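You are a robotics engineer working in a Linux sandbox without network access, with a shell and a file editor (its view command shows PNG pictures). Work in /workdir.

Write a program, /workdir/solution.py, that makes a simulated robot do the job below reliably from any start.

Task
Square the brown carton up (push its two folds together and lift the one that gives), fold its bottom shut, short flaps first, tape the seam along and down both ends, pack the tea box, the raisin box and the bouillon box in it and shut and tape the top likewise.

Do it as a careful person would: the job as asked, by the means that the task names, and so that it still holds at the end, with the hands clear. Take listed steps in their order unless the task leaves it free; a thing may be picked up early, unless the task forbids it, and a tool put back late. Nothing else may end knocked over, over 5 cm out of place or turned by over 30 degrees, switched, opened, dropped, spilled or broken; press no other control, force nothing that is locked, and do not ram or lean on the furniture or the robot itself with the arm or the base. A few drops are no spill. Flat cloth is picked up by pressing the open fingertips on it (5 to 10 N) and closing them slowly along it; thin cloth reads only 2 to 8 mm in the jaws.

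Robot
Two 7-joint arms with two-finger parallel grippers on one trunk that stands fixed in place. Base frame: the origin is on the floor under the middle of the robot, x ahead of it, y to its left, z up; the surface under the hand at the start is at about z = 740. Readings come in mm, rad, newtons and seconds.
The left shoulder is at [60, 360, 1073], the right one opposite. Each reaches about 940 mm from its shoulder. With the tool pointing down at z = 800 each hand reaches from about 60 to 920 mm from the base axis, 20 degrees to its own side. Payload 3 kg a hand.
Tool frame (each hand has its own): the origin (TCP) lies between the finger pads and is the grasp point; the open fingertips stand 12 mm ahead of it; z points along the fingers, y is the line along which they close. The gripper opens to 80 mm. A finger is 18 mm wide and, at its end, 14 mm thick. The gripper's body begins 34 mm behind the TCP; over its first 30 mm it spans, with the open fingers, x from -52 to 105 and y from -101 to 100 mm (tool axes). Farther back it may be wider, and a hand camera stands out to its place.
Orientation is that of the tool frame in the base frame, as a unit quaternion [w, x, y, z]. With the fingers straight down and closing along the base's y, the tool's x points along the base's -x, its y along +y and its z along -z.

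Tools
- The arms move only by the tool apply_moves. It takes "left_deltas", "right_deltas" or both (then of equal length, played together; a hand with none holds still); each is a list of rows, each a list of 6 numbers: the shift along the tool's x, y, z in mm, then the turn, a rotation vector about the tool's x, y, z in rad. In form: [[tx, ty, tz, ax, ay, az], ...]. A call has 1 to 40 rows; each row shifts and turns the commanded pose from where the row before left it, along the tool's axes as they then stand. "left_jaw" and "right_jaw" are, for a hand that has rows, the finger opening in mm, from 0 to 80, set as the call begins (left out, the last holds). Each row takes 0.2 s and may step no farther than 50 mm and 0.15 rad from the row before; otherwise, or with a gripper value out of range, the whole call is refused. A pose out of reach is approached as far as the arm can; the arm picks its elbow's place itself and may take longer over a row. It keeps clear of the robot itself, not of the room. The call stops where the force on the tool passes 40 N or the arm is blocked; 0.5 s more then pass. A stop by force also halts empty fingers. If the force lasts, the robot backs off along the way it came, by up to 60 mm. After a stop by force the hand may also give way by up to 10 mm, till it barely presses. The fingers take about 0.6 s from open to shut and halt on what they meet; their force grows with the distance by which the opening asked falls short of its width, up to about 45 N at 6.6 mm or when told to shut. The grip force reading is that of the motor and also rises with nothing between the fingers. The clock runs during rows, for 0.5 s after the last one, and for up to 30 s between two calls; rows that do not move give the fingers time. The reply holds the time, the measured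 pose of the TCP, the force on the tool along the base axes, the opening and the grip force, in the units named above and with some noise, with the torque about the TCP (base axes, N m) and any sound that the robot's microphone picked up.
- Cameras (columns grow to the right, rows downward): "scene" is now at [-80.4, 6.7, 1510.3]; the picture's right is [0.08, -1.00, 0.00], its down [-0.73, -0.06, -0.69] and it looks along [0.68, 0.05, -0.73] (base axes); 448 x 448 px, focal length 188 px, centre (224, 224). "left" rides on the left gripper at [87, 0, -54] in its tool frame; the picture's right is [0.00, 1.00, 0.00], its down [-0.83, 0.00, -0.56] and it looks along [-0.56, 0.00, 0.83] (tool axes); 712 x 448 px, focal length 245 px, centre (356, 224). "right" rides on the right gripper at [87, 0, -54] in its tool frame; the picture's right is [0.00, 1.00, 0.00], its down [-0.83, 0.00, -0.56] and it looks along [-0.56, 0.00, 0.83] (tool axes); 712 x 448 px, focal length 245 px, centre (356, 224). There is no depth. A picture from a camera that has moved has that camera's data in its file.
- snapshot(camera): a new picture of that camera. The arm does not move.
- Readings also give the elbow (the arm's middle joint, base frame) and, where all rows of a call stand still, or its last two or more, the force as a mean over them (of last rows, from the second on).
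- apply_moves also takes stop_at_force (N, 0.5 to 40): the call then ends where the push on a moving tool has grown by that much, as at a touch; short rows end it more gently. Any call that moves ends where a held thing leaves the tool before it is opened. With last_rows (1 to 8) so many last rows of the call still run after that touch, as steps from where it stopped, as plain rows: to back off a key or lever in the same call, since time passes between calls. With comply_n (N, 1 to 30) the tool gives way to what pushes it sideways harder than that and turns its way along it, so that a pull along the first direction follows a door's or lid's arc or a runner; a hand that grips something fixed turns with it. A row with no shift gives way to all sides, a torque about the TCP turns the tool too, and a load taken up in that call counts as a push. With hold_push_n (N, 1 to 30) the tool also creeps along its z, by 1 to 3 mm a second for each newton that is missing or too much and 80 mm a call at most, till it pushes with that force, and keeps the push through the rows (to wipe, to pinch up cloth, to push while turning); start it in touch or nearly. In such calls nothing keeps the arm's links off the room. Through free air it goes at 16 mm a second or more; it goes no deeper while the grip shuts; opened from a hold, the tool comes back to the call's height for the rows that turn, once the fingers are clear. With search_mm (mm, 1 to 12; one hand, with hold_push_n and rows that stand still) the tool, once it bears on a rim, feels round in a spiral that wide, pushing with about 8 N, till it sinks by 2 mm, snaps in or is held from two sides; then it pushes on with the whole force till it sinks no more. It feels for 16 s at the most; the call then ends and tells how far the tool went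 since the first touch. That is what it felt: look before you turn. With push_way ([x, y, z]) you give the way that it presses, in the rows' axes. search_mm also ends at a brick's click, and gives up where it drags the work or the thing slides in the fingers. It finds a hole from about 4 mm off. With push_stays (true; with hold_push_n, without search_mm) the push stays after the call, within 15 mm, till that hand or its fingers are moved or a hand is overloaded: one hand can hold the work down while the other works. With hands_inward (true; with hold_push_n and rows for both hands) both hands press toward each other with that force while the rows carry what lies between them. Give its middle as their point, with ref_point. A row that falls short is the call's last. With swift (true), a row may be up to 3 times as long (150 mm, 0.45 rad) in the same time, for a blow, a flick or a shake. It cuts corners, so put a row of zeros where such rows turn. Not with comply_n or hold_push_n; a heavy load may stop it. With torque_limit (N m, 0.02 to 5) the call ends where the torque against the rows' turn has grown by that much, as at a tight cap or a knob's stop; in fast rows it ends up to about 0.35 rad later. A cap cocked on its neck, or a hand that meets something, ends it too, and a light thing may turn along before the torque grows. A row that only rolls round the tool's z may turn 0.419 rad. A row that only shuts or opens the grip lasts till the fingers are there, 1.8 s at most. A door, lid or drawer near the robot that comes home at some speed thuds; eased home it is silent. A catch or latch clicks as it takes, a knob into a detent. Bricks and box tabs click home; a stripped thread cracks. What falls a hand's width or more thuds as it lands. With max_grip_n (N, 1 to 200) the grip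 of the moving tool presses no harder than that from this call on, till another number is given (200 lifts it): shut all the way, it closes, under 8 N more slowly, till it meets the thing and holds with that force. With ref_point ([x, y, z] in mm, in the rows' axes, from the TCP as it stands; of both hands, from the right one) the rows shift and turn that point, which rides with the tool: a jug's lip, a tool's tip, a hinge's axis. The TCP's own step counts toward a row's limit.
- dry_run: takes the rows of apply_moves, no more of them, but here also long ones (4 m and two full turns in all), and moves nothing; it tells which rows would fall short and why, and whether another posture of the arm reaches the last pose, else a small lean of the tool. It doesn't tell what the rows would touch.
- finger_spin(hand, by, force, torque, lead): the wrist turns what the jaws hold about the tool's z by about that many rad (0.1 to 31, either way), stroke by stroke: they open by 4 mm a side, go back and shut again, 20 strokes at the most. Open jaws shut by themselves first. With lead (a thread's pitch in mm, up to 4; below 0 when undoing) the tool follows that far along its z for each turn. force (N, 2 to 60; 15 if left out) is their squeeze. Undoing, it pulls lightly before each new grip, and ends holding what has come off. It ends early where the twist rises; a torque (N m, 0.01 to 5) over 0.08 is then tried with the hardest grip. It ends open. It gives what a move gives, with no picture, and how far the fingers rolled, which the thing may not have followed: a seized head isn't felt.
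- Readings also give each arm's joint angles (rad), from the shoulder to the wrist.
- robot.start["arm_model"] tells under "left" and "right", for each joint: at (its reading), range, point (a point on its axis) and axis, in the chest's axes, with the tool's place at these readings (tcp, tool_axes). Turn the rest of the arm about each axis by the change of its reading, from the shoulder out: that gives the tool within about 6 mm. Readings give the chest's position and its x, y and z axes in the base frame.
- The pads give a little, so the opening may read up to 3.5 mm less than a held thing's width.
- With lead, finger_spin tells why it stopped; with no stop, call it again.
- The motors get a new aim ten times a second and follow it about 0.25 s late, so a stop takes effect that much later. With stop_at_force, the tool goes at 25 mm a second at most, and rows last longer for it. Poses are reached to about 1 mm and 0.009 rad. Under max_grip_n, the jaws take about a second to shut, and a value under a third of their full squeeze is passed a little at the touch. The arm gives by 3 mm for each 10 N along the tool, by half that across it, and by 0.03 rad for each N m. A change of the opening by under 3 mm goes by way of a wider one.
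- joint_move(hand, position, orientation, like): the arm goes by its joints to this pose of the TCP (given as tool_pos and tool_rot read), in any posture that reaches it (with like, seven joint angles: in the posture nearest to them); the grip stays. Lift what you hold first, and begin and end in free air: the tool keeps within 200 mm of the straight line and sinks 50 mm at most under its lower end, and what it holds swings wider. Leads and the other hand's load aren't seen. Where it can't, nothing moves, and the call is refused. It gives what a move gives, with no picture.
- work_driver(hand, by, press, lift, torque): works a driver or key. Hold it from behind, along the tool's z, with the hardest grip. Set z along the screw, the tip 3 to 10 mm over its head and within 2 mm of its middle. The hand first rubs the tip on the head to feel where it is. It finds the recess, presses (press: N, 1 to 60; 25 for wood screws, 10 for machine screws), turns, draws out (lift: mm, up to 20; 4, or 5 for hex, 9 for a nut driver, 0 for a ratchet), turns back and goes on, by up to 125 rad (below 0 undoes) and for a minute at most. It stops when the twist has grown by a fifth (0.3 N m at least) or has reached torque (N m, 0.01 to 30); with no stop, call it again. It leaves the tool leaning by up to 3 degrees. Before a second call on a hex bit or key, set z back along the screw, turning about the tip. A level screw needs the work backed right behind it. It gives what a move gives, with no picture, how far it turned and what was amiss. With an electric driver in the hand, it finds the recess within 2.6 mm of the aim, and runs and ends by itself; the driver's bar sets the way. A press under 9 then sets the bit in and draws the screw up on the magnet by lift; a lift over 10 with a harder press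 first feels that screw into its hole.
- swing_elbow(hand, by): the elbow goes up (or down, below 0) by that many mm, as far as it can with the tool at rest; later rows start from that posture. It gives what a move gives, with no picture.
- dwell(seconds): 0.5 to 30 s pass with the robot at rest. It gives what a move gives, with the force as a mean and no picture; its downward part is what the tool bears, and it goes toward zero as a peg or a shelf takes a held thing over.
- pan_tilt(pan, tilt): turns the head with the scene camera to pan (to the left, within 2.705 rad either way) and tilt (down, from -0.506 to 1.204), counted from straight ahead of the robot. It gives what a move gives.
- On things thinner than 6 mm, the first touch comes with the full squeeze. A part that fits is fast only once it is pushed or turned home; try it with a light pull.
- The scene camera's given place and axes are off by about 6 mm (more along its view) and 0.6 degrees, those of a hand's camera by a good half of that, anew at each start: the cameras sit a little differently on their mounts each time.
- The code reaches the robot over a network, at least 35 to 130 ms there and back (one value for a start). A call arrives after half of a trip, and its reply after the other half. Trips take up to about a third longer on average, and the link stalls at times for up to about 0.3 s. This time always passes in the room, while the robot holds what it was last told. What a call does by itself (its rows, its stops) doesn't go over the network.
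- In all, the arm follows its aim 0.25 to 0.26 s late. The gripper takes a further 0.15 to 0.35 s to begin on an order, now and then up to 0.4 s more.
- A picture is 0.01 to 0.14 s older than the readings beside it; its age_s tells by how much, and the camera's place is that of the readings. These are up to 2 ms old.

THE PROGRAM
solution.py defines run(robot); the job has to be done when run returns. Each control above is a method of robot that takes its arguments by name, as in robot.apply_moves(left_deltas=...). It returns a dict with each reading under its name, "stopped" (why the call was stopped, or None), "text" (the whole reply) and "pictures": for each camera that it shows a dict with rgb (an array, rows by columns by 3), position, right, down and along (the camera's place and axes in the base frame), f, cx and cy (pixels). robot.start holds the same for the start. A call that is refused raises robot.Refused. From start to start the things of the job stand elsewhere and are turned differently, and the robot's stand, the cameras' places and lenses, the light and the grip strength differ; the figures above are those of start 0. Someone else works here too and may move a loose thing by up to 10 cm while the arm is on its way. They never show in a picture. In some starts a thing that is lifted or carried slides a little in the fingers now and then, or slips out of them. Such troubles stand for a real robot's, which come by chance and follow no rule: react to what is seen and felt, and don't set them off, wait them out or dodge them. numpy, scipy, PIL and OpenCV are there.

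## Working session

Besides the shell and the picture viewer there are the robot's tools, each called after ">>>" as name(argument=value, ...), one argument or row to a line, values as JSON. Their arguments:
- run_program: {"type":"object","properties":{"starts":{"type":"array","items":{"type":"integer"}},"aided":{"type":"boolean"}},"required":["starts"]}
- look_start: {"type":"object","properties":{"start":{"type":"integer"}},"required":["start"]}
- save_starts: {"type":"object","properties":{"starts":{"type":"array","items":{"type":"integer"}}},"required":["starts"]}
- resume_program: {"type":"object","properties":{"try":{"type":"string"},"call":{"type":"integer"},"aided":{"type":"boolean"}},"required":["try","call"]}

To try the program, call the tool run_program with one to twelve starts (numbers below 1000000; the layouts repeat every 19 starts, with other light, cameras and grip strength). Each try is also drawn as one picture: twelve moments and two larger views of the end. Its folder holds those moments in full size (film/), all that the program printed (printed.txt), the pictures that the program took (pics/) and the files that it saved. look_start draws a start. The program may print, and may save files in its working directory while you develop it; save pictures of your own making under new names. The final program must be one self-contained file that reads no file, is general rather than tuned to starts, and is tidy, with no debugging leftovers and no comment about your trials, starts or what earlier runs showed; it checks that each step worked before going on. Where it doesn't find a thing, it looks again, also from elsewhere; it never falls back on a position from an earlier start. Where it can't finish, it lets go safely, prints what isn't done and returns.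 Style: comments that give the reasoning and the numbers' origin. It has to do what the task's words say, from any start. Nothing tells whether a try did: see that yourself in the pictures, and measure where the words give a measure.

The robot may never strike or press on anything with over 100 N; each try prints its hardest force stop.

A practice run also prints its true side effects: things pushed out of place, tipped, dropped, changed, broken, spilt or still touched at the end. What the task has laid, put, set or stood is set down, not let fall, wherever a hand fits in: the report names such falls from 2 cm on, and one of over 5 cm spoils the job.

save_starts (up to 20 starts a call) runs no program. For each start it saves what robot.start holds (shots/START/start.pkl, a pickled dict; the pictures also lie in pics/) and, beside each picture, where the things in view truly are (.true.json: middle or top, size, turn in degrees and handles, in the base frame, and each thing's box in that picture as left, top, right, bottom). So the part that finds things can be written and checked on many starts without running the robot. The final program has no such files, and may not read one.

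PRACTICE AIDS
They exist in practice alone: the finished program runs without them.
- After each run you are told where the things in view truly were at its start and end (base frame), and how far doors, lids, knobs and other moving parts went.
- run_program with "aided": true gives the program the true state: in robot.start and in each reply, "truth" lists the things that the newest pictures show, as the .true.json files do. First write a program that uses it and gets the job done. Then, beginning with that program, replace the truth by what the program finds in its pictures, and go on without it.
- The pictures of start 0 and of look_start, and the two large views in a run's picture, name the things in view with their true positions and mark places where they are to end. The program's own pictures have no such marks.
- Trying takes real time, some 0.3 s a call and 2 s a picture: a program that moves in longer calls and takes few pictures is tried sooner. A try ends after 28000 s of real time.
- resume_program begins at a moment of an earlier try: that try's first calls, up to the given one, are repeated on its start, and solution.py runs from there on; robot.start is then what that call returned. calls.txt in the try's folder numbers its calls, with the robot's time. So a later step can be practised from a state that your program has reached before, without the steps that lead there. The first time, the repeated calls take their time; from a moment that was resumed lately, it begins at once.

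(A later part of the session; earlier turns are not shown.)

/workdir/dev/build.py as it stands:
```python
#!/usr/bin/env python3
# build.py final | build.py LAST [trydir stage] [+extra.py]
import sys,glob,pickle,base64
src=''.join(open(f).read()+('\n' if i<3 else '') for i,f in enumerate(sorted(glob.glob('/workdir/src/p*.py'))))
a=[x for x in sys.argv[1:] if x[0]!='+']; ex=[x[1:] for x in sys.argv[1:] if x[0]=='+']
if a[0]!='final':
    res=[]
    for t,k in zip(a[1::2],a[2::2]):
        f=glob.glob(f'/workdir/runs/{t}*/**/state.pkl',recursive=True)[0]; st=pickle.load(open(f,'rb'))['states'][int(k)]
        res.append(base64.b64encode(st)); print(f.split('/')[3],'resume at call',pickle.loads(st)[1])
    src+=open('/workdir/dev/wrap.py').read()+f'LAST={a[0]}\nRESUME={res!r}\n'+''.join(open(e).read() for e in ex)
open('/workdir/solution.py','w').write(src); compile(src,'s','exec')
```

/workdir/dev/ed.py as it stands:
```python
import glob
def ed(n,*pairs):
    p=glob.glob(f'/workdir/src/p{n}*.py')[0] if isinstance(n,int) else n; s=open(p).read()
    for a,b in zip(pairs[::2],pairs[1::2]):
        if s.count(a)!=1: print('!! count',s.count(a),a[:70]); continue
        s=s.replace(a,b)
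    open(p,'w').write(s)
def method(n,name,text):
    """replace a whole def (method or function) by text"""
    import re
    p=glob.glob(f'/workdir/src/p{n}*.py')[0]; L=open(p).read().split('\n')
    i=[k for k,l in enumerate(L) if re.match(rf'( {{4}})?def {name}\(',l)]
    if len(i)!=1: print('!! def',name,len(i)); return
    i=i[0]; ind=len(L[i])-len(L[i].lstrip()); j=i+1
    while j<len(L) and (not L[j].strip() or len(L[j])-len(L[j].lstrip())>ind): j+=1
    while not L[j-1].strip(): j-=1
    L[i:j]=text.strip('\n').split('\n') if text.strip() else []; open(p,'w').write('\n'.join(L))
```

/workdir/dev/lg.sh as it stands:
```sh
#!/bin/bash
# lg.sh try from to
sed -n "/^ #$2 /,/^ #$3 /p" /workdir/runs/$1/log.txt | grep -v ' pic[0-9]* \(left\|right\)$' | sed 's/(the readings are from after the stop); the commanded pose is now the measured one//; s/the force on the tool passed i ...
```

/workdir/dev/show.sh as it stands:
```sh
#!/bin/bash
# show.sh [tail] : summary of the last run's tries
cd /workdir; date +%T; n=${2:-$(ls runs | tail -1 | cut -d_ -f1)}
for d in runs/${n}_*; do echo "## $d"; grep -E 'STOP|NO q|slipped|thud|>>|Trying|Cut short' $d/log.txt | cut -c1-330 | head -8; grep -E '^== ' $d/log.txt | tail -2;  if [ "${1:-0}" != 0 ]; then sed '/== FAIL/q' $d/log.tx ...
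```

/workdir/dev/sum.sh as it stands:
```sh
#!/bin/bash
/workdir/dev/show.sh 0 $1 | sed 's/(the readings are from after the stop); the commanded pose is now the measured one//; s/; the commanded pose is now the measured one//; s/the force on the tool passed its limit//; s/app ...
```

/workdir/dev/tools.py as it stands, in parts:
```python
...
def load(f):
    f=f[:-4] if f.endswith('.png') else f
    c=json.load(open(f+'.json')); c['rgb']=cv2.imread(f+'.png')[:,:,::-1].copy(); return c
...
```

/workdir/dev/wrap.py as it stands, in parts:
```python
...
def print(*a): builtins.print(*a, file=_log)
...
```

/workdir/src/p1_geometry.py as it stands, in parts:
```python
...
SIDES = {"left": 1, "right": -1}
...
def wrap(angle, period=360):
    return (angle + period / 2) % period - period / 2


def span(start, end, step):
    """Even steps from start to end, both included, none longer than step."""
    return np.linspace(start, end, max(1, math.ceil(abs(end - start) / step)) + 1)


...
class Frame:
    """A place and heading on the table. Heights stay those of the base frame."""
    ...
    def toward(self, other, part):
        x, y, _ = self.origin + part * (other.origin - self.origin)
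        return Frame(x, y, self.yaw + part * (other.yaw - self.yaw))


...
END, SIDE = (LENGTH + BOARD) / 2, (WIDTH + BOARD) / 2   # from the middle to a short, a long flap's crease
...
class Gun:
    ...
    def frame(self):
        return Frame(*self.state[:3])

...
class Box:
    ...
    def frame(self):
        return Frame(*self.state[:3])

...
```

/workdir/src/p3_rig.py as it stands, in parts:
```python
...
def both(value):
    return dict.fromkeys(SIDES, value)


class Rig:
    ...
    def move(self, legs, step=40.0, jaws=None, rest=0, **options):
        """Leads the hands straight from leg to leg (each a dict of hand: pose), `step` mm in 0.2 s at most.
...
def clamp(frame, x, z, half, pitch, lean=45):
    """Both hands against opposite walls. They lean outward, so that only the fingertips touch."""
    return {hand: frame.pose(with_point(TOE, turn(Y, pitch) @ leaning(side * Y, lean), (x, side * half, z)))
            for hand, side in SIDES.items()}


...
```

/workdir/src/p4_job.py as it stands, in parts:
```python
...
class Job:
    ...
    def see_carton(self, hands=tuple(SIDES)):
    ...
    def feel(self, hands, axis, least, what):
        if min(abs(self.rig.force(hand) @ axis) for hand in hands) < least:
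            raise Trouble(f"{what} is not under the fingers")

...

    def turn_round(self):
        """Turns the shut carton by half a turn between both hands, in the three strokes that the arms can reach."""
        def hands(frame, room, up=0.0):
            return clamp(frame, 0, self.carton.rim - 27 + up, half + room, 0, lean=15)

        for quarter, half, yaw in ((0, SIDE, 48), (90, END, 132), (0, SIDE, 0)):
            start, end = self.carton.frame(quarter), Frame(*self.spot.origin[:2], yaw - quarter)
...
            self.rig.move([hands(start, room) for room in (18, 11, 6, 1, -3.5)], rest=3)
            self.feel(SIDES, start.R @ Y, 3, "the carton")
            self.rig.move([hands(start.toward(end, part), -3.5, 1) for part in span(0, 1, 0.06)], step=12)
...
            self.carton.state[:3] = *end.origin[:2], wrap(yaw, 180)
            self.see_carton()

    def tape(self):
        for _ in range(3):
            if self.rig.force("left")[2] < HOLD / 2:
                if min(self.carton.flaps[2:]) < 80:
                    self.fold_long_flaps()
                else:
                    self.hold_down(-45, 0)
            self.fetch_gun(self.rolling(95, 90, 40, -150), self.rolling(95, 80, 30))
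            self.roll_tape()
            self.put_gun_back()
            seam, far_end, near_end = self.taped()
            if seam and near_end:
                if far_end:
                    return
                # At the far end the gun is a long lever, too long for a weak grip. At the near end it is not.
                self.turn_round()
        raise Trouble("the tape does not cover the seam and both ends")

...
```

```bash
cd /workdir && grep -n "turn_round\|TAPE\|Trying\|FIND.*carton" runs/062_start57/log.txt | cut -c1-200; python3 -c "
import pickle,glob
for t in ('062_start57',):
    J=pickle.load(open(glob.glob(f'runs/{t}/**/state.pkl',recursive=True)[0],'rb'))['joints']
    for n in (184,185,192,193,200,201):
        j=J[n]
        if 'right_joint angles' in j: print(t,n,[round(x,2) for x in j['right_joint angles']],j['right_elbow'],' L',[round(x,2) for x in j['left_joint angles']])
"
```

```text
1: #183 388s turn_round L(646,118,899)w49 R(628,-115,900)w50
2: #184 390s turn_round L(645,91,899)F(0,10,0)w49 R(632,-89,898)F(-1,-10,1)w50 | carton(649,77,866)y176t90 Ft=1 
3: #185 394s turn_round L(578,29,899)F(-6,7,0)w49 R(711,-92,900)F(7,-7,0)w50 | carton(591,24,866)y-132t90 leaflet(1079,-270,873)y-90 
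4: #186 396s turn_round L(557,49,989)w49 R(734,-110,987)F(1,0,-2)w50 | carton(590,24,866)y-132t90 
8:  FIND#189 carton ok q[0.94] (645,-30,48,88,90,91,88,89) err(-0.1 -0.3 -0.1)
9: #190 402s turn_round L(742,78,900)w50 R(546,-139,898)w50
10: #191 405s turn_round L(725,62,899)F(5,10,0)w51 R(567,-119,898)F(-4,-10,1)w51 | carton(590,24,867)y-131t90 
11: #192 409s turn_round L(566,58,899)F(-9,7,1)w51 R(726,-121,902)F(9,-7,0)w51 | carton(590,-81,868)y-46t90 
12: #193 411s turn_round L(545,81,988)w50 R(745,-141,990)w50 | carton(589,-80,866)y-46t90 
17:  FIND#197 carton ok q[0.96] (646,-30,-46,86,90,90,87,86) err(0.1 -1.2 -0.0)
18: #198 419s turn_round L(730,51,898)w50 R(563,-111,899)w50
19: #199 421s turn_round L(711,34,900)F(8,8,-1)w50 R(583,-93,898)F(-8,-7,3)w50
20: #200 425s turn_round L(646,60,900)F(0,10,0)w50 R(646,-120,901)F(1,-10,-1)w50 | carton(642,-107,868)y0t91 
21: #201 428s turn_round L(645,89,990)w50 R(646,-149,989)w50 | carton(640,-107,866)y0t90 
26:  FIND#205 carton ok q[0.97] (643,-31,0,87,91,90,86,85) err(-0.5 -1.2 -0.1)
77:  FIND#253 carton ok q[0.95] (642,-23,2,87,91,90,86,85) err(-0.5 -1.5 -0.3)
81:TAPE [0.59, 0.56, 0.53, 0.62, 0.62, 0.62, 0.59] [0.48, 0.66]
062_start57 184 [0.2, 0.44, 0.22, 1.99, 0.24, 0.62, -1.29] [260.3, -301.6, 1326.5]  L [0.09, 0.49, 0.32, 1.91, 0.15, 0.69, -1.39]
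062_start57 185 [0.12, 0.76, 0.29, 1.41, 0.03, 1.11, -2.07] [331.7, -304.1, 1247.4]  L [0.51, 0.35, 0.06, 2.16, 0.07, 0.38, -0.23]
062_start57 192 [-0.07, 0.8, 0.49, 1.41, -0.12, 1.1, -1.93] [340.9, -340.3, 1243.6]  L [0.68, 0.3, -0.14, 2.24, 0.31, 0.37, -0.57]
062_start57 193 [-0.08, 0.76, 0.5, 1.24, -0.1, 1.32, -1.96] [332.2, -341.2, 1252.5]  L [0.69, 0.05, -0.17, 2.32, 0.17, 0.53, -0.46]
062_start57 200 [-0.3, 0.55, 0.69, 1.97, -0.16, 0.66, -1.15] [283.1, -374.6, 1308.5]  L [0.25, 0.5, 0.2, 1.88, 0.22, 0.68, -1.31]
062_start57 201 [-0.44, 0.38, 0.79, 1.96, -0.02, 0.83, -1.25] [237.5, -380.5, 1347.6]  L [0.18, 0.33, 0.22, 1.88, 0.23, 0.85, -1.33]
```

```bash
cd /workdir && python3 - <<'E'
import sys; sys.path.insert(0,'dev')
from ed import *
method(4,'turn_round','''
    def turn_round(self):
        """Turns the shut carton end for end between both hands, in the three strokes that the arms can reach."""
        def hands(frame, room, up=0.0):
            return clamp(frame, 0, self.carton.rim - 27 + up, half + room, 0, lean=15)

        for quarter, half, yaw in ((0, SIDE, 48), (90, END, 132), (180, SIDE, 180)):
            self.carton.state[2] = 70 + wrap(self.carton.state[2] - 70, 180)
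            if self.carton.state[2] > yaw - 20:
                continue
            start, end = self.carton.frame(quarter), Frame(*self.spot.origin[:2], yaw - quarter)
            self.rig.move([hands(start, 30, 90), hands(start, 28)], jaws=both(50))
            self.rig.move([hands(start, room) for room in (18, 11, 6, 1, -3.5)], rest=3)
            self.feel(SIDES, start.R @ Y, 3, "the carton")
            self.rig.move([hands(start.toward(end, part), -3.5, 1) for part in span(0, 1, 0.06)], step=12)
            self.rig.move([hands(end, room) for room in (3, 10, 28)] + [hands(end, 30, 90)])
            self.carton.state[:3] = *end.origin[:2], wrap(yaw, 180)
            self.see_carton()
''')
ed(4,'''    def tape(self):
        for _ in range(3):
''','''    def tape(self):
        if abs(self.carton.state[2]) > 20:
            self.turn_round()
        for _ in range(3):
''')
E
python3 dev/build.py 99
```

```text
(no output)
```

>>> run_program(
  starts=[50,57,62,67,68,70,72,73,75],
  aided=true,
)

```text
start 50: the program ran to its end; ended at 601 s after 278 calls; force stops 0; side effects: none; picture: runs/063_start50/film.png
truly, at the start (base frame, mm): brown carton middle [711.0, -83.0, 742.0], turned -82.0 degrees; tea box middle [690.0, 248.0, 760.0], turned -150.0 degrees; brown carton inside top [667.0, -89.0, 818.0], turned -82.0 degrees; raisin box middle [867.0, 195.0, 755.0], turned 22.0 degrees; bouillon box middle [687.0, 390.0, 756.0], turned -153.0 degrees; brown carton back bottom flap middle [642.0, -243.0, 751.0], turned to 0.0 degrees (shut 90.0, open 0.0); brown carton back wall middle [730.0, -232.0, 751.0], turned to 178.0 degrees (shut 90.0, open 0.0); brown carton front bottom flap middle [623.0, -95.0, 742.0], turned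 to 0.0 degrees (shut 90.0, open 0.0); brown carton left bottom flap middle [623.0, -64.0, 748.0], turned to 0.0 degrees (shut 90.0, open 0.0); brown carton back top flap middle [818.0, -220.0, 751.0], turned to 0.0 degrees (shut 90.0, open 0.0); brown carton left wall middle [707.0, -53.0, 748.0], turned to 2.0 degrees (shut 90.0, open 0.0); red tape gun middle [753.0, -503.0, 769.0], turned 10.0 degrees; brown carton front top flap middle [799.0, -71.0, 742.0], turned to 0.0 degrees (shut 90.0, open 0.0); brown carton left top flap middle [791.0, -42.0, 748.0], turned to 0.0 degrees (shut 90.0, open 0.0)
truly, at the end (base frame, mm): brown carton middle [644.0, 51.0, 792.0], turned -1.0 degrees; brown carton front top flap middle [643.0, 13.0, 843.0], turned to 90.3 degrees (shut 90.0, open 0.0); brown carton back top flap middle [649.0, -64.0, 843.0], turned to 90.1 degrees (shut 90.0, open 0.0); brown carton left top flap middle [578.0, -23.0, 839.0], turned to 90.0 degrees (shut 90.0, open 0.0); brown carton back wall middle [649.0, -102.0, 792.0], turned to 92.6 degrees (shut 90.0, open 0.0); brown carton right top flap middle [715.0, -28.0, 839.0], turned to 90.0 degrees (shut 90.0, open 0.0); brown carton left wall middle [540.0, -25.0, 792.0], turned to 87.4 degrees (shut 90.0, open 0.0); brown carton right wall middle [753.0, -27.0, 792.0], turned to 87.4 degrees (shut 90.0, open 0.0)
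truly, parts that move: brown carton back bottom flap turns from 90 (shut) to 0 (open) degrees: 0 at the start, -1.1 to 90.3 on the way, 90 at the end; brown carton back wall turns from 90 (shut) to 0 (open) degrees: 178 at the start, 49 to 178 on the way, 92.6 at the end; brown carton front bottom flap turns from 90 (shut) to 0 (open) degrees: 0 at the start, -1.5 to 90.3 on the way, 90 at the end; brown carton left bottom flap turns from 90 (shut) to 0 (open) degrees: 0 at the start, 0 to 111.7 on the way, 89.7 at the end; brown carton back top flap turns from 90 (shut) to 0 (open) degrees: 0 at the start, -1 to 90.3 on the way, 90.1 at the end; brown carton left wall turns from 90 (shut) to 0 (open) degrees: 2 at the start, 2 to 131 on the way, 87.4 at the end; brown carton front top flap turns from 90 (shut) to 0 (open) degrees: 0 at the start, -125.9 to 90.3 on the way, 90.3 at the end; brown carton left top flap turns from 90 (shut) to 0 (open) degrees: 0 at the start, -117.6 to 115.8 on the way, 90 at the end
ok

start 57: the program ran to its end; ended at 673 s after 305 calls; force stops 0; side effects: none; picture: runs/063_start57/film.png
truly, at the start (base frame, mm): brown carton middle [747.0, -211.0, 742.0], turned -86.0 degrees; tea box middle [683.0, 53.0, 760.0], turned -179.0 degrees; brown carton inside top [703.0, -215.0, 818.0], turned -86.0 degrees; raisin box middle [811.0, -19.0, 755.0], turned 80.0 degrees; bouillon box middle [698.0, 194.0, 756.0], turned -52.0 degrees; brown carton back bottom flap middle [670.0, -368.0, 751.0], turned to 0.0 degrees (shut 90.0, open 0.0); brown carton front bottom flap middle [658.0, -218.0, 742.0], turned to 0.0 degrees (shut 90.0, open 0.0); brown carton left bottom flap middle [660.0, -188.0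, 748.0], turned to 0.0 degrees (shut 90.0, open 0.0); brown carton back wall middle [759.0, -361.0, 751.0], turned to 178.0 degrees (shut 90.0, open 0.0); brown carton left wall middle [745.0, -181.0, 748.0], turned to 2.0 degrees (shut 90.0, open 0.0); brown carton left top flap middle [829.0, -175.0, 748.0], turned to 0.0 degrees (shut 90.0, open 0.0); brown carton back top flap middle [847.0, -354.0, 751.0], turned to 0.0 degrees (shut 90.0, open 0.0); brown carton front top flap middle [836.0, -205.0, 742.0], turned to 0.0 degrees (shut 90.0, open 0.0)
truly, at the end (base frame, mm): brown carton middle [642.0, 51.0, 792.0], turned 0.0 degrees; brown carton front top flap middle [642.0, 13.0, 843.0], turned to 90.3 degrees (shut 90.0, open 0.0); brown carton back top flap middle [649.0, -64.0, 843.0], turned to 90.1 degrees (shut 90.0, open 0.0); brown carton left top flap middle [577.0, -24.0, 839.0], turned to 90.0 degrees (shut 90.0, open 0.0); brown carton back wall middle [649.0, -103.0, 792.0], turned to 92.6 degrees (shut 90.0, open 0.0); brown carton right top flap middle [714.0, -28.0, 839.0], turned to 90.0 degrees (shut 90.0, open 0.0); brown carton left wall middle [539.0, -26.0, 792.0], turned to 87.4 degrees (shut 90.0, open 0.0); brown carton right wall middle [752.0, -26.0, 792.0], turned to 87.4 degrees (shut 90.0, open 0.0)
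truly, parts that move: brown carton back bottom flap turns from 90 (shut) to 0 (open) degrees: 0 at the start, -0.6 to 90.3 on the way, 90 at the end; brown carton front bottom flap turns from 90 (shut) to 0 (open) degrees: 0 at the start, -0.8 to 90.3 on the way, 90 at the end; brown carton left bottom flap turns from 90 (shut) to 0 (open) degrees: 0 at the start, 0 to 114.6 on the way, 89.7 at the end; brown carton back wall turns from 90 (shut) to 0 (open) degrees: 178 at the start, 45.9 to 178 on the way, 92.6 at the end; brown carton left wall turns from 90 (shut) to 0 (open) degrees: 2 at the start, 2 to 134.1 on the way, 87.4 at the end; brown carton left top flap turns from 90 (shut) to 0 (open) degrees: 0 at the start, -116.7 to 114.2 on the way, 90 at the end; brown carton back top flap turns from 90 (shut) to 0 (open) degrees: 0 at the start, -0.8 to 90.3 on the way, 90.1 at the end; brown carton front top flap turns from 90 (shut) to 0 (open) degrees: 0 at the start, -126.4 to 90.3 on the way, 90.3 at the end
ok

start 62: the program ran to its end; ended at 856 s after 384 calls; force stops 0; side effects: none; picture: runs/063_start62/film.png
truly, at the start (base frame, mm): brown carton middle [720.0, -195.0, 742.0], turned -90.0 degrees; tea box middle [591.0, 68.0, 760.0], turned 70.0 degrees; brown carton inside top [675.0, -195.0, 818.0], turned -90.0 degrees; raisin box middle [767.0, 200.0, 755.0], turned 56.0 degrees; bouillon box middle [791.0, 104.0, 756.0], turned 174.0 degrees; brown carton back bottom flap middle [631.0, -345.0, 751.0], turned to 0.0 degrees (shut 90.0, open 0.0); brown carton front bottom flap middle [631.0, -195.0, 742.0], turned to 0.0 degrees (shut 90.0, open 0.0); brown carton left bottom flap middle [635.0, -165.0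, 748.0], turned to 0.0 degrees (shut 90.0, open 0.0); brown carton back wall middle [720.0, -345.0, 751.0], turned to 178.0 degrees (shut 90.0, open 0.0); brown carton left wall middle [720.0, -165.0, 748.0], turned to 2.0 degrees (shut 90.0, open 0.0); brown carton back top flap middle [809.0, -345.0, 751.0], turned to 0.0 degrees (shut 90.0, open 0.0); brown carton front top flap middle [809.0, -195.0, 742.0], turned to 0.0 degrees (shut 90.0, open 0.0); brown carton left top flap middle [805.0, -165.0, 748.0], turned to 0.0 degrees (shut 90.0, open 0.0)
truly, at the end (base frame, mm): brown carton middle [650.0, -101.0, 792.0], turned 179.0 degrees; brown carton back top flap middle [645.0, 14.0, 843.0], turned to 90.3 degrees (shut 90.0, open 0.0); brown carton front top flap middle [651.0, -63.0, 843.0], turned to 90.2 degrees (shut 90.0, open 0.0); brown carton right top flap middle [579.0, -22.0, 839.0], turned to 90.0 degrees (shut 90.0, open 0.0); brown carton back wall middle [645.0, 52.0, 792.0], turned to 92.6 degrees (shut 90.0, open 0.0); brown carton left top flap middle [716.0, -27.0, 839.0], turned to 90.0 degrees (shut 90.0, open 0.0); brown carton right wall middle [541.0, -23.0, 792.0], turned to 87.4 degrees (shut 90.0, open 0.0); brown carton left wall middle [755.0, -25.0, 792.0], turned to 87.4 degrees (shut 90.0, open 0.0)
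truly, parts that move: brown carton back bottom flap turns from 90 (shut) to 0 (open) degrees: 0 at the start, -0.8 to 90.3 on the way, 90 at the end; brown carton front bottom flap turns from 90 (shut) to 0 (open) degrees: 0 at the start, -0.9 to 90.3 on the way, 90 at the end; brown carton left bottom flap turns from 90 (shut) to 0 (open) degrees: 0 at the start, 0 to 116.6 on the way, 89.7 at the end; brown carton back wall turns from 90 (shut) to 0 (open) degrees: 178 at the start, 47 to 178 on the way, 92.6 at the end; brown carton left wall turns from 90 (shut) to 0 (open) degrees: 2 at the start, 2 to 133 on the way, 87.4 at the end; brown carton back top flap turns from 90 (shut) to 0 (open) degrees: 0 at the start, -127.7 to 90.3 on the way, 90.3 at the end; brown carton front top flap turns from 90 (shut) to 0 (open) degrees: 0 at the start, -1.5 to 90.3 on the way, 90.2 at the end; brown carton left top flap turns from 90 (shut) to 0 (open) degrees: 0 at the start, -117.1 to 111.5 on the way, 90 at the end
ok

start 67: the program ran to its end; ended at 803 s after 358 calls; force stops 1, the hardest at 40 N; side effects: none; picture: runs/063_start67/film.png
truly, at the start (base frame, mm): brown carton middle [689.0, -179.0, 742.0], turned -83.0 degrees; tea box middle [648.0, 133.0, 760.0], turned 91.0 degrees; brown carton inside top [645.0, -185.0, 818.0], turned -83.0 degrees; raisin box middle [791.0, 62.0, 755.0], turned -11.0 degrees; bouillon box middle [601.0, 7.0, 756.0], turned -8.0 degrees; brown carton back bottom flap middle [619.0, -339.0, 751.0], turned to 0.0 degrees (shut 90.0, open 0.0); brown carton right bottom flap middle [626.0, -368.0, 744.0], turned to -0.0 degrees (shut 90.0, open 0.0); brown carton front bottom flap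 middle [601.0, -190.0, 742.0], turned to 0.0 degrees (shut 90.0, open 0.0); brown carton left bottom flap middle [601.0, -160.0, 748.0], turned to 0.0 degrees (shut 90.0, open 0.0); brown carton back wall middle [707.0, -328.0, 751.0], turned to 178.0 degrees (shut 90.0, open 0.0); brown carton left wall middle [685.0, -149.0, 748.0], turned to 2.0 degrees (shut 90.0, open 0.0); brown carton back top flap middle [795.0, -318.0, 751.0], turned to 0.0 degrees (shut 90.0, open 0.0); brown carton front top flap middle [777.0, -169.0, 742.0], turned to 0.0 degrees (shut 90.0, open 0.0); brown carton left top flap middle [770.0, -139.0, 748.0], turned to 0.0 degrees (shut 90.0, open 0.0)
truly, at the end (base frame, mm): brown carton middle [641.0, 52.0, 792.0], turned 0.0 degrees; brown carton front top flap middle [641.0, 14.0, 843.0], turned to 90.3 degrees (shut 90.0, open 0.0); brown carton back top flap middle [648.0, -63.0, 843.0], turned to 90.1 degrees (shut 90.0, open 0.0); brown carton left top flap middle [576.0, -24.0, 839.0], turned to 90.0 degrees (shut 90.0, open 0.0); brown carton back wall middle [648.0, -102.0, 792.0], turned to 92.5 degrees (shut 90.0, open 0.0); brown carton right top flap middle [713.0, -26.0, 839.0], turned to 90.0 degrees (shut 90.0, open 0.0); brown carton left wall middle [537.0, -25.0, 792.0], turned to 87.5 degrees (shut 90.0, open 0.0); brown carton right wall middle [751.0, -25.0, 792.0], turned to 87.5 degrees (shut 90.0, open 0.0)
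truly, parts that move: brown carton back bottom flap turns from 90 (shut) to 0 (open) degrees: 0 at the start, -0.6 to 90.3 on the way, 90 at the end; brown carton right bottom flap turns from 90 (shut) to 0 (open) degrees: -0 at the start, -0 to 114.8 on the way, 89.7 at the end; brown carton front bottom flap turns from 90 (shut) to 0 (open) degrees: 0 at the start, -1.1 to 90.3 on the way, 90 at the end; brown carton left bottom flap turns from 90 (shut) to 0 (open) degrees: 0 at the start, 0 to 113.5 on the way, 89.7 at the end; brown carton back wall turns from 90 (shut) to 0 (open) degrees: 178 at the start, 46.1 to 178 on the way, 92.5 at the end; brown carton left wall turns from 90 (shut) to 0 (open) degrees: 2 at the start, 2 to 133.9 on the way, 87.5 at the end; brown carton back top flap turns from 90 (shut) to 0 (open) degrees: 0 at the start, -1 to 90.3 on the way, 90.1 at the end; brown carton front top flap turns from 90 (shut) to 0 (open) degrees: 0 at the start, -126.5 to 90.3 on the way, 90.3 at the end
ok

start 68: the program ran to its end; ended at 668 s after 317 calls; force stops 0; side effects: none; picture: runs/063_start68/film.png
truly, at the start (base frame, mm): brown carton middle [687.0, -156.0, 742.0], turned -70.0 degrees; tea box middle [723.0, 234.0, 760.0], turned 23.0 degrees; brown carton inside top [645.0, -171.0, 818.0], turned -70.0 degrees; raisin box middle [677.0, 65.0, 755.0], turned 135.0 degrees; bouillon box middle [847.0, 206.0, 756.0], turned -61.0 degrees; brown carton front bottom flap middle [604.0, -185.0, 742.0], turned to 0.0 degrees (shut 90.0, open 0.0); brown carton left bottom flap middle [597.0, -156.0, 748.0], turned to 0.0 degrees (shut 90.0, open 0.0); brown carton back bottom flap middle [654.0,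 -327.0, 751.0], turned to 0.0 degrees (shut 90.0, open 0.0); brown carton left wall middle [677.0, -127.0, 748.0], turned to 2.0 degrees (shut 90.0, open 0.0); brown carton back wall middle [737.0, -297.0, 751.0], turned to 178.0 degrees (shut 90.0, open 0.0); brown carton left top flap middle [757.0, -99.0, 748.0], turned to 0.0 degrees (shut 90.0, open 0.0); brown carton front top flap middle [771.0, -126.0, 742.0], turned to 0.0 degrees (shut 90.0, open 0.0); brown carton back top flap middle [821.0, -267.0, 751.0], turned to 0.0 degrees (shut 90.0, open 0.0); red tape gun middle [804.0, -525.0, 769.0], turned 11.0 degrees
truly, at the end (base frame, mm): brown carton middle [666.0, 52.0, 792.0], turned 0.0 degrees; brown carton front top flap middle [665.0, 13.0, 843.0], turned to 90.3 degrees (shut 90.0, open 0.0); brown carton back top flap middle [671.0, -64.0, 843.0], turned to 90.1 degrees (shut 90.0, open 0.0); brown carton left top flap middle [600.0, -23.0, 839.0], turned to 90.0 degrees (shut 90.0, open 0.0); brown carton back wall middle [671.0, -102.0, 792.0], turned to 92.6 degrees (shut 90.0, open 0.0); brown carton right top flap middle [737.0, -27.0, 839.0], turned to 90.0 degrees (shut 90.0, open 0.0); brown carton left wall middle [562.0, -25.0, 792.0], turned to 87.4 degrees (shut 90.0, open 0.0); brown carton right wall middle [775.0, -26.0, 792.0], turned to 87.4 degrees (shut 90.0, open 0.0)
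truly, parts that move: brown carton front bottom flap turns from 90 (shut) to 0 (open) degrees: 0 at the start, -0.5 to 90.3 on the way, 90 at the end; brown carton left bottom flap turns from 90 (shut) to 0 (open) degrees: 0 at the start, 0 to 116.8 on the way, 89.7 at the end; brown carton back bottom flap turns from 90 (shut) to 0 (open) degrees: 0 at the start, -0.5 to 90.3 on the way, 90 at the end; brown carton left wall turns from 90 (shut) to 0 (open) degrees: 2 at the start, 2 to 132.5 on the way, 87.4 at the end; brown carton back wall turns from 90 (shut) to 0 (open) degrees: 178 at the start, 47.5 to 178 on the way, 92.6 at the end; brown carton left top flap turns from 90 (shut) to 0 (open) degrees: 0 at the start, -116.9 to 113.6 on the way, 90 at the end; brown carton front top flap turns from 90 (shut) to 0 (open) degrees: 0 at the start, -126.6 to 90.3 on the way, 90.3 at the end; brown carton back top flap turns from 90 (shut) to 0 (open) degrees: 0 at the start, -1.2 to 90.3 on the way, 90.1 at the end
ok

start 70: the program ran to its end; ended at 625 s after 294 calls; force stops 0; side effects: none; picture: runs/063_start70/film.png
truly, at the start (base frame, mm): brown carton middle [720.0, -45.0, 742.0], turned -90.0 degrees; tea box middle [642.0, 246.0, 760.0], turned -97.0 degrees; brown carton inside top [675.0, -45.0, 818.0], turned -90.0 degrees; raisin box middle [784.0, 206.0, 755.0], turned -105.0 degrees; bouillon box middle [813.0, 333.0, 756.0], turned -7.0 degrees; brown carton back bottom flap middle [631.0, -195.0, 751.0], turned to 0.0 degrees (shut 90.0, open 0.0); brown carton back wall middle [720.0, -195.0, 751.0], turned to 178.0 degrees (shut 90.0, open 0.0); brown carton front bottom flap middle [631.0, -45.0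, 742.0], turned to 0.0 degrees (shut 90.0, open 0.0); brown carton back top flap middle [809.0, -195.0, 751.0], turned to 0.0 degrees (shut 90.0, open 0.0); brown carton left bottom flap middle [635.0, -15.0, 748.0], turned to 0.0 degrees (shut 90.0, open 0.0); red tape gun middle [754.0, -466.0, 769.0], turned 10.0 degrees; brown carton left wall middle [720.0, -15.0, 748.0], turned to 2.0 degrees (shut 90.0, open 0.0); brown carton front top flap middle [809.0, -45.0, 742.0], turned to 0.0 degrees (shut 90.0, open 0.0); brown carton left top flap middle [805.0, -15.0, 748.0], turned to 0.0 degrees (shut 90.0, open 0.0)
truly, at the end (base frame, mm): brown carton middle [642.0, 49.0, 792.0], turned 1.0 degrees; brown carton front top flap middle [642.0, 11.0, 843.0], turned to 90.3 degrees (shut 90.0, open 0.0); brown carton back top flap middle [650.0, -66.0, 843.0], turned to 90.1 degrees (shut 90.0, open 0.0); brown carton left top flap middle [577.0, -27.0, 839.0], turned to 90.0 degrees (shut 90.0, open 0.0); brown carton back wall middle [650.0, -105.0, 792.0], turned to 92.6 degrees (shut 90.0, open 0.0); brown carton right top flap middle [715.0, -29.0, 839.0], turned to 90.0 degrees (shut 90.0, open 0.0); brown carton left wall middle [539.0, -29.0, 792.0], turned to 87.4 degrees (shut 90.0, open 0.0); brown carton right wall middle [753.0, -27.0, 792.0], turned to 87.4 degrees (shut 90.0, open 0.0); red tape gun middle [764.0, -469.0, 769.0], turned 8.0 degrees
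truly, parts that move: brown carton back bottom flap turns from 90 (shut) to 0 (open) degrees: 0 at the start, -0.9 to 90.3 on the way, 90 at the end; brown carton back wall turns from 90 (shut) to 0 (open) degrees: 178 at the start, 48.3 to 178 on the way, 92.6 at the end; brown carton front bottom flap turns from 90 (shut) to 0 (open) degrees: 0 at the start, -1 to 90.3 on the way, 90 at the end; brown carton back top flap turns from 90 (shut) to 0 (open) degrees: 0 at the start, -0.7 to 90.3 on the way, 90.1 at the end; brown carton left bottom flap turns from 90 (shut) to 0 (open) degrees: 0 at the start, 0 to 112.2 on the way, 89.7 at the end; brown carton left wall turns from 90 (shut) to 0 (open) degrees: 2 at the start, 2 to 131.7 on the way, 87.4 at the end; brown carton front top flap turns from 90 (shut) to 0 (open) degrees: 0 at the start, -124.7 to 90.3 on the way, 90.3 at the end; brown carton left top flap turns from 90 (shut) to 0 (open) degrees: 0 at the start, -116.8 to 116.2 on the way, 90 at the end
ok

start 72: the program ran to its end; ended at 657 s after 307 calls; force stops 0; side effects: none; picture: runs/063_start72/film.png
truly, at the start (base frame, mm): brown carton middle [739.0, -164.0, 742.0], turned -76.0 degrees; tea box middle [621.0, 27.0, 760.0], turned -44.0 degrees; brown carton inside top [696.0, -175.0, 818.0], turned -76.0 degrees; raisin box middle [782.0, 38.0, 755.0], turned 29.0 degrees; bouillon box middle [678.0, 182.0, 756.0], turned 159.0 degrees; brown carton back bottom flap middle [690.0, -331.0, 751.0], turned to 0.0 degrees (shut 90.0, open 0.0); brown carton right bottom flap middle [701.0, -359.0, 744.0], turned to -0.0 degrees (shut 90.0, open 0.0); brown carton front bottom flap middle [653.0, -186.0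, 742.0], turned to 0.0 degrees (shut 90.0, open 0.0); brown carton left bottom flap middle [650.0, -155.0, 748.0], turned to 0.0 degrees (shut 90.0, open 0.0); brown carton back wall middle [776.0, -310.0, 751.0], turned to 178.0 degrees (shut 90.0, open 0.0); brown carton left wall middle [732.0, -135.0, 748.0], turned to 2.0 degrees (shut 90.0, open 0.0); red tape gun middle [768.0, -507.0, 769.0], turned 24.0 degrees; brown carton left top flap middle [815.0, -114.0, 748.0], turned to 0.0 degrees (shut 90.0, open 0.0); brown carton back top flap middle [862.0, -288.0, 751.0], turned to 0.0 degrees (shut 90.0, open 0.0)
truly, at the end (base frame, mm): brown carton middle [640.0, 54.0, 792.0], turned 0.0 degrees; brown carton front top flap middle [640.0, 16.0, 843.0], turned to 90.3 degrees (shut 90.0, open 0.0); brown carton back top flap middle [646.0, -62.0, 843.0], turned to 90.2 degrees (shut 90.0, open 0.0); brown carton left top flap middle [574.0, -21.0, 839.0], turned to 90.0 degrees (shut 90.0, open 0.0); brown carton back wall middle [646.0, -100.0, 792.0], turned to 92.6 degrees (shut 90.0, open 0.0); brown carton right top flap middle [712.0, -25.0, 839.0], turned to 90.0 degrees (shut 90.0, open 0.0); brown carton left wall middle [536.0, -22.0, 792.0], turned to 87.4 degrees (shut 90.0, open 0.0); brown carton right wall middle [750.0, -24.0, 792.0], turned to 87.4 degrees (shut 90.0, open 0.0)
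truly, parts that move: brown carton back bottom flap turns from 90 (shut) to 0 (open) degrees: 0 at the start, -0.7 to 90.3 on the way, 90 at the end; brown carton right bottom flap turns from 90 (shut) to 0 (open) degrees: -0 at the start, -0 to 111.8 on the way, 89.7 at the end; brown carton front bottom flap turns from 90 (shut) to 0 (open) degrees: 0 at the start, -0.6 to 90.3 on the way, 90 at the end; brown carton left bottom flap turns from 90 (shut) to 0 (open) degrees: 0 at the start, 0 to 115.4 on the way, 89.7 at the end; brown carton back wall turns from 90 (shut) to 0 (open) degrees: 178 at the start, 47.3 to 178 on the way, 92.6 at the end; brown carton left wall turns from 90 (shut) to 0 (open) degrees: 2 at the start, 2 to 132.7 on the way, 87.4 at the end; brown carton left top flap turns from 90 (shut) to 0 (open) degrees: 0 at the start, -115.4 to 113.4 on the way, 90 at the end; brown carton back top flap turns from 90 (shut) to 0 (open) degrees: 0 at the start, -0.7 to 90.3 on the way, 90.2 at the end
ok

start 73: the program ran to its end; ended at 832 s after 389 calls; force stops 0; side effects: none; picture: runs/063_start73/film.png
truly, at the start (base frame, mm): brown carton middle [739.0, -147.0, 742.0], turned -128.0 degrees; tea box middle [664.0, 102.0, 760.0], turned 87.0 degrees; brown carton inside top [704.0, -119.0, 818.0], turned -128.0 degrees; raisin box middle [790.0, 109.0, 755.0], turned 85.0 degrees; bouillon box middle [839.0, 234.0, 756.0], turned -127.0 degrees; brown carton back bottom flap middle [576.0, -209.0, 751.0], turned to 0.0 degrees (shut 90.0, open 0.0); brown carton right bottom flap middle [561.0, -235.0, 744.0], turned to -0.0 degrees (shut 90.0, open 0.0); brown carton back wall middle [646.0, -264.0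, 751.0], turned to 178.0 degrees (shut 90.0, open 0.0); brown carton back top flap middle [715.0, -320.0, 751.0], turned to 0.0 degrees (shut 90.0, open 0.0); brown carton front bottom flap middle [670.0, -92.0, 742.0], turned to 0.0 degrees (shut 90.0, open 0.0); brown carton left bottom flap middle [692.0, -70.0, 748.0], turned to 0.0 degrees (shut 90.0, open 0.0); brown carton left wall middle [758.0, -123.0, 748.0], turned to 2.0 degrees (shut 90.0, open 0.0); brown carton front top flap middle [809.0, -202.0, 742.0], turned to 0.0 degrees (shut 90.0, open 0.0); brown carton left top flap middle [824.0, -176.0, 748.0], turned to 0.0 degrees (shut 90.0, open 0.0)
truly, at the end (base frame, mm): brown carton middle [647.0, -103.0, 792.0], turned -180.0 degrees; brown carton back top flap middle [639.0, 12.0, 843.0], turned to 90.3 degrees (shut 90.0, open 0.0); brown carton front top flap middle [647.0, -65.0, 843.0], turned to 90.2 degrees (shut 90.0, open 0.0); brown carton right top flap middle [574.0, -25.0, 839.0], turned to 90.0 degrees (shut 90.0, open 0.0); brown carton back wall middle [639.0, 51.0, 792.0], turned to 92.6 degrees (shut 90.0, open 0.0); brown carton left top flap middle [712.0, -27.0, 839.0], turned to 90.0 degrees (shut 90.0, open 0.0); brown carton right wall middle [536.0, -27.0, 792.0], turned to 87.4 degrees (shut 90.0, open 0.0); brown carton left wall middle [750.0, -25.0, 792.0], turned to 87.4 degrees (shut 90.0, open 0.0)
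truly, parts that move: brown carton back bottom flap turns from 90 (shut) to 0 (open) degrees: 0 at the start, -0.4 to 90.3 on the way, 90 at the end; brown carton right bottom flap turns from 90 (shut) to 0 (open) degrees: -0 at the start, -0 to 114.3 on the way, 89.7 at the end; brown carton back wall turns from 90 (shut) to 0 (open) degrees: 178 at the start, 46.6 to 178 on the way, 92.6 at the end; brown carton back top flap turns from 90 (shut) to 0 (open) degrees: 0 at the start, -125.5 to 90.3 on the way, 90.3 at the end; brown carton front bottom flap turns from 90 (shut) to 0 (open) degrees: 0 at the start, -0.5 to 90.3 on the way, 90 at the end; brown carton left bottom flap turns from 90 (shut) to 0 (open) degrees: 0 at the start, 0 to 114.5 on the way, 89.7 at the end; brown carton left wall turns from 90 (shut) to 0 (open) degrees: 2 at the start, 2 to 133.4 on the way, 87.4 at the end; brown carton front top flap turns from 90 (shut) to 0 (open) degrees: 0 at the start, -1.9 to 90.3 on the way, 90.2 at the end
ok

start 75: the program ran to its end; ended at 324 s after 166 calls; force stops 2, the hardest at 41 N; side effects: carton back bottom is still touched; carton front bottom is still touched; tape gun is still touched; picture: runs/063_start75/film.png
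truly, at the start (base frame, mm): brown carton middle [727.0, -218.0, 742.0], turned -88.0 degrees; tea box middle [663.0, 27.0, 760.0], turned 178.0 degrees; brown carton inside top [682.0, -220.0, 818.0], turned -88.0 degrees; raisin box middle [834.0, 49.0, 755.0], turned -6.0 degrees; bouillon box middle [707.0, 115.0, 756.0], turned 171.0 degrees; brown carton left bottom flap middle [641.0, -191.0, 748.0], turned to 0.0 degrees (shut 90.0, open 0.0); brown carton front bottom flap middle [638.0, -221.0, 742.0], turned to 0.0 degrees (shut 90.0, open 0.0); brown carton back bottom flap middle [644.0, -371.0, 751.0], turned to 0.0 degrees (shut 90.0, open 0.0); brown carton right bottom flap middle [650.0, -401.0, 744.0], turned to -0.0 degrees (shut 90.0, open 0.0); brown carton left wall middle [726.0, -188.0, 748.0], turned to 2.0 degrees (shut 90.0, open 0.0); brown carton back wall middle [733.0, -368.0, 751.0], turned to 178.0 degrees (shut 90.0, open 0.0)
truly, at the end (base frame, mm): brown carton middle [696.0, 43.0, 866.0], turned 179.0 degrees; tea box middle [624.0, 341.0, 760.0], turned 90.0 degrees; brown carton inside top [695.0, -34.0, 911.0], turned 179.0 degrees; raisin box middle [754.0, 351.0, 755.0], turned -90.0 degrees; bouillon box middle [689.0, 268.0, 756.0], turned 90.0 degrees; brown carton right bottom flap middle [623.0, -35.0, 913.0], turned to 90.0 degrees (shut 90.0, open 0.0); red tape gun middle [870.0, -38.0, 1100.0], turned -20.0 degrees; brown carton back bottom flap middle [687.0, -73.0, 917.0], turned to 90.3 degrees (shut 90.0, open 0.0); brown carton front bottom flap middle [695.0, 4.0, 917.0], turned to 90.3 degrees (shut 90.0, open 0.0); brown carton right wall middle [584.0, -32.0, 866.0], turned to 87.4 degrees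 (shut 90.0, open 0.0); brown carton back wall middle [687.0, -111.0, 866.0], turned to 92.6 degrees (shut 90.0, open 0.0); brown carton left bottom flap middle [760.0, -34.0, 913.0], turned to 90.0 degrees (shut 90.0, open 0.0); brown carton right top flap middle [585.0, -32.0, 781.0], turned to 0.1 degrees (shut 90.0, open 0.0); brown carton left wall middle [798.0, -36.0, 866.0], turned to 87.4 degrees (shut 90.0, open 0.0); brown carton left top flap middle [798.0, -36.0, 781.0], turned to 0.1 degrees (shut 90.0, open 0.0); leaflet middle [1086.0, -219.0, 873.0], turned -91.0 degrees
truly, parts that move: brown carton left bottom flap turns from 90 (shut) to 0 (open) degrees: 0 at the start, 0 to 111.4 on the way, 90 at the end; brown carton front bottom flap turns from 90 (shut) to 0 (open) degrees: 0 at the start, -1.1 to 90.3 on the way, 90.3 at the end; brown carton back bottom flap turns from 90 (shut) to 0 (open) degrees: 0 at the start, -0.7 to 90.3 on the way, 90.3 at the end; brown carton right bottom flap turns from 90 (shut) to 0 (open) degrees: -0 at the start, -0 to 113.3 on the way, 90 at the end; brown carton left wall turns from 90 (shut) to 0 (open) degrees: 2 at the start, 2 to 134 on the way, 87.4 at the end; brown carton back wall turns from 90 (shut) to 0 (open) degrees: 178 at the start, 46 to 178 on the way, 92.6 at the end; brown carton back top flap turns from 90 (shut) to 0 (open) degrees: 0 at the start, -0.1 to 3.4 on the way, 3.2 at the end; brown carton front top flap turns from 90 (shut) to 0 (open) degrees: 0 at the start, -1.5 to 1.6 on the way, -1.4 at the end
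FAIL 8 Trouble('a pose is out of reach')
```

```bash
cd /workdir && dev/sum.sh 063
```

```text
22:29:02
## runs/063_start50
== 19 tape the top (call 234, 501s)
== END ok 601s
## runs/063_start57
== 19 tape the top (call 264, 568s)
== END ok 673s
## runs/063_start62
 #178 382s fetch_gun R(678,-380,1073)w0 heard=thud STOP stopped in row 12 (right hand): the held thing left the tool | carton(639,-107,866)y0t90 gun(752,-418,769)y-38 
Something slipped out of the right hand.
== 19 tape the top (call 336, 742s)
== END ok 856s
## runs/063_start67
 #138 313s lower R(720,-596,842)w22 heard=thud STOP stopped in row 21 (right hand):  at 40 N  | gun(745,-595,788)y16t55 
Trying again to tape the bottom: stopped in row 21 (right hand):  at 40 N 
== 19 tape the top (call 311, 690s)
== END ok 803s
## runs/063_start68
== 19 tape the top (call 274, 568s)
== END ok 668s
## runs/063_start70
 #135 290s lower R(718,-490,831)F(1,1,-2)w0 heard=thud STOP stopped in row 20 (right hand): the held thing left the tool | gun(763,-469,769)y8 
Something slipped out of the right hand.
== 19 tape the top (call 253, 529s)
== END ok 625s
## runs/063_start72
 #209 441s take L(564,281,918)F(-1,1,1)w19 STOP stopped in row 7 (left hand): the held thing left the tool | bouillon(564,279,756)y89 
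Something slipped out of the left hand.
== 19 tape the top (call 266, 560s)
== END ok 657s
## runs/063_start73
== 19 tape the top (call 339, 718s)
== END ok 832s
## runs/063_start75
 #66 118s open_up L(703,108,753)w60 R(699,-240,883)w60 STOP stopped in row 19 (right hand):  at 41 N  | carton(701,-8,743)y-91t1 
Cut short: stopped in row 19 (right hand):  at 41 N 
Trying again to open the carton: the carton fell flat again
 #89 158s open_up L(695,106,753)w60 R(694,-244,881)F(-2,2,0)w60 STOP stopped in row 19 (right hand):  at 41 N  | carton(690,-19,742)y-90 LW=9 
Cut short: stopped in row 19 (right hand):  at 41 N 
Trying again to open the carton: the carton fell flat again
 #161 321s roll_tape L(636,-32,933)F(0,1,17)w80 R(854,-38,1130)F(0,0,-4)w22 | carton(696,42,866)y179t90 gun(872,-37,1091)y-15t90  >> right hand out of reach, : row 10 (row 10: the arm is stretched; short by 7.0 mm and 0.017 rad)
Trying again to tape the bottom: a pose is out of reach
== 8 tape the bottom (call 153, 301s)
== FAIL in 8: Trouble('a pose is out of reach')
```

```bash
cd /workdir && for s in 50 57 62 67 68 70 72 73; do echo "## $s: $(grep -h '^TAPE' runs/063_start$s/log.txt | tr '\n' ' ')"; done; grep -h "CAL" runs/063_start75/log.txt | cut -c1-100; dev/lg.sh 063_start75 58 112 230
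```

```text
## 50: TAPE [0.59, 0.56, 0.55, 0.54, 0.49, 0.39, 0.18] [0.36, 0.57] TAPE [0.57, 0.54, 0.52, 0.53, 0.48, 0.38, 0.17] [0.37, 0.58] 
## 57: TAPE [0.61, 0.58, 0.58, 0.62, 0.64, 0.62, 0.59] [0.49, 0.68] TAPE [0.57, 0.56, 0.53, 0.59, 0.61, 0.59, 0.56] [0.47, 0.64] 
## 62: TAPE [0.58, 0.52, 0.56, 0.59, 0.56, 0.53, 0.47] [0.05, 0.61] TAPE [0.58, 0.55, 0.53, 0.56, 0.56, 0.52, 0.48] [0.33, 0.6] TAPE [0.54, 0.5, 0.54, 0.55, 0.54, 0.5, 0.44] [0.36, 0.65] 
## 67: TAPE [0.61, 0.57, 0.56, 0.61, 0.6, 0.6, 0.59] [0.38, 0.58] TAPE [0.6, 0.57, 0.46, 0.57, 0.59, 0.58, 0.57] [0.4, 0.52] 
## 68: TAPE [0.58, 0.5, 0.54, 0.55, 0.55, 0.52, 0.48] [0.35, 0.47] TAPE [0.56, 0.51, 0.52, 0.54, 0.54, 0.52, 0.46] [0.34, 0.49] 
## 70: TAPE [0.62, 0.57, 0.56, 0.53, 0.41, 0.23, 0.24] [0.47, 0.58] TAPE [0.6, 0.57, 0.53, 0.51, 0.42, 0.22, 0.19] [0.44, 0.53] 
## 72: TAPE [0.6, 0.49, 0.54, 0.56, 0.56, 0.55, 0.52] [0.34, 0.49] TAPE [0.6, 0.5, 0.5, 0.55, 0.56, 0.55, 0.54] [0.34, 0.46] 
## 73: TAPE [0.64, 0.62, 0.55, 0.59, 0.58, 0.55, 0.52] [0.09, 0.55] TAPE [0.64, 0.61, 0.56, 0.6, 0.59, 0.57, 0.53] [0.43, 0.55] TAPE [0.64, 0.61, 0.54, 0.59, 0.59, 0.56, 0.54] [0.41, 0.43] 
  CAL {'front': 582.0, 'left': 402.0} [-0.9 -3.8  4.6  0.1 -0.1  0.3] [-0.3  0.7 -4.9  0.1 -0.1  0.1
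 #58 99s drag R(705,-95,868)w80 | carton(698,-22,742)y-91 
 #59 101s see_carton L(609,110,1050)w0 R(608,-169,1049)w0
  FIND#61 carton ok q[0.88] (699,-98,89,178,0,0,0,0) err(1.9 -1.0 0.3)
 #62 104s open_up L(701,107,866)w60 R(696,-298,868)w60
 #63 107s open_up L(702,103,770)w60 R(696,-296,772)w60
 #64 110s open_up L(702,100,755)w60 R(696,-295,760)w60
 #65 114s open_up L(702,90,754)F(0,18,3)w60 R(696,-284,779)F(0,-18,2)w60 | carton(700,-23,747)y-91t3 
 #66 118s open_up L(703,108,753)w60 R(699,-240,883)w60 STOP stopped in row 19 (right hand):  at 41 N  | carton(701,-8,743)y-91t1 
Cut short: stopped in row 19 (right hand):  at 41 N 
 #67 123s let_go L(704,113,1050)w60 R(700,-220,1050)w60 | carton(701,-7,742)y-91 
 #68 125s see_carton L(609,111,1049)w0 R(608,-170,1051)w0
  FIND#70 carton ok q[0.2, 0.94] (702,-83,90,178,0,0,1,0) err(2.4 -1.2 0.6)
Trying again to open the carton: the carton fell flat again
 #71 127s let_go L(604,122,1097)w0 R(603,-181,1098)w0
 #72 128s see_carton L(607,109,1050)w0 R(608,-171,1051)w0
  FIND#74 carton ok q[0.95] (702,-83,90,179,0,0,1,1) err(2.7 -1.4 0.8)
 #75 130s see_carton L(609,111,1051)w0 R(608,-171,1050)w0
  FIND#77 carton ok q[0.91] (702,-83,90,178,-1,0,1,1) err(2.5 -1.0 0.8)
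 #78 132s drag R(712,-80,817)w80
 #79 135s drag R(711,-79,765)w80 TOUCH | carton(701,-8,742)y-91 
 #80 137s drag R(705,-94,765)F(2,4,13)w80 | carton(694,-22,742)y-91 
 #81 138s drag R(702,-96,869)w80 | carton(692,-24,742)y-91 
 #82 140s see_carton L(609,110,1050)w0 R(605,-169,1049)w0
  FIND#84 carton ok q[0.91] (693,-100,90,178,-1,0,2,1) err(2.4 -0.7 0.8)
 #85 143s open_up L(695,103,869)w60 R(693,-303,868)w60
 #86 146s open_up L(694,100,768)w60 R(692,-299,772)w60
 #87 149s open_up L(694,101,753)F(1,0,2)w60 R(692,-299,760)w60
 #88 154s open_up L(696,90,753)F(-1,18,1)w59 R(694,-285,780)F(0,-19,1)w60 | carton(692,-24,748)y-91t3 
 #89 158s open_up L(695,106,753)w60 R(694,-244,881)F(-2,2,0)w60 STOP stopped in row 19 (right hand):  at 41 N  | carton(690,-19,742)y-90 LW=9 
Cut short: stopped in row 19 (right hand):  at 41 N 
 #90 163s let_go L(696,110,1049)w60 R(694,-225,1051)w60
 #91 164s see_carton L(609,112,1051)w0 R(609,-171,1050)w0
  FIND#93 carton ok q[0.22, 0.83, 0.83, 0.22, 0.27, 0.82, 0.31, 0.25, 0.27, 0.82, 0.43, 0.26, 0.27, 0.82, 0.32, 0.26] (690,-94,90,171,0,0,0,0) err(0.2 0.4 -0.4)
Trying again to open the carton: the carton fell flat again
 #94 170s let_go L(602,122,1099)w0 R(603,-183,1098)w0
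 #95 171s see_carton L(611,111,1048)w0 R(607,-173,1049)w0
  FIND#97 carton ok q[0.84] (690,-94,90,171,0,0,0,0) err(0.1 0.2 -0.4)
 #98 172s see_carton L(609,111,1050)w0 R(609,-170,1050)w0
  FIND#100 carton ok q[0.91] (691,-94,90,171,0,0,0,0) err(0.7 0.3 -0.2)
 #101 175s open_up L(691,110,867)w60 R(691,-298,888)w60
 #102 177s open_up L(692,108,770)w60 R(691,-290,792)w60
 #103 179s open_up L(689,104,755)w60 R(690,-290,776)w60
 #104 184s open_up L(691,94,754)F(-2,19,2)w60 R(690,-276,796)F(1,-20,5)w60 | carton(691,-20,742)y-90 LW=16 
 #105 192s open_up L(689,53,778)w60 R(690,-168,910)F(1,0,5)w60 | carton(688,-102,742)y-91 LW=99 
 #106 195s open_up L(688,53,778)w60 R(690,-228,908)F(-4,-3,12)w60 | carton(689,-101,742)y-91 LW=77 
 #107 196s open_up L(689,83,906)w60 R(689,-289,963)w60 | LW=61 
 #108 199s see_carton L(608,108,1049)w0 R(609,-168,1051)w0
 #109 200s unwind left [0.18, 0.099, 0.22, 2.065, 0.222, 0.794, -0.88]
  FIND#111 carton ok q[0.91] (694,-138,90,118,4,0,3,3) err(5.1 -0.4 0.6)
== 3 stand it up (call 111, 200s)
 #112 204s stand_up L(693,23,819)w50 R(691,-302,821)w50
```

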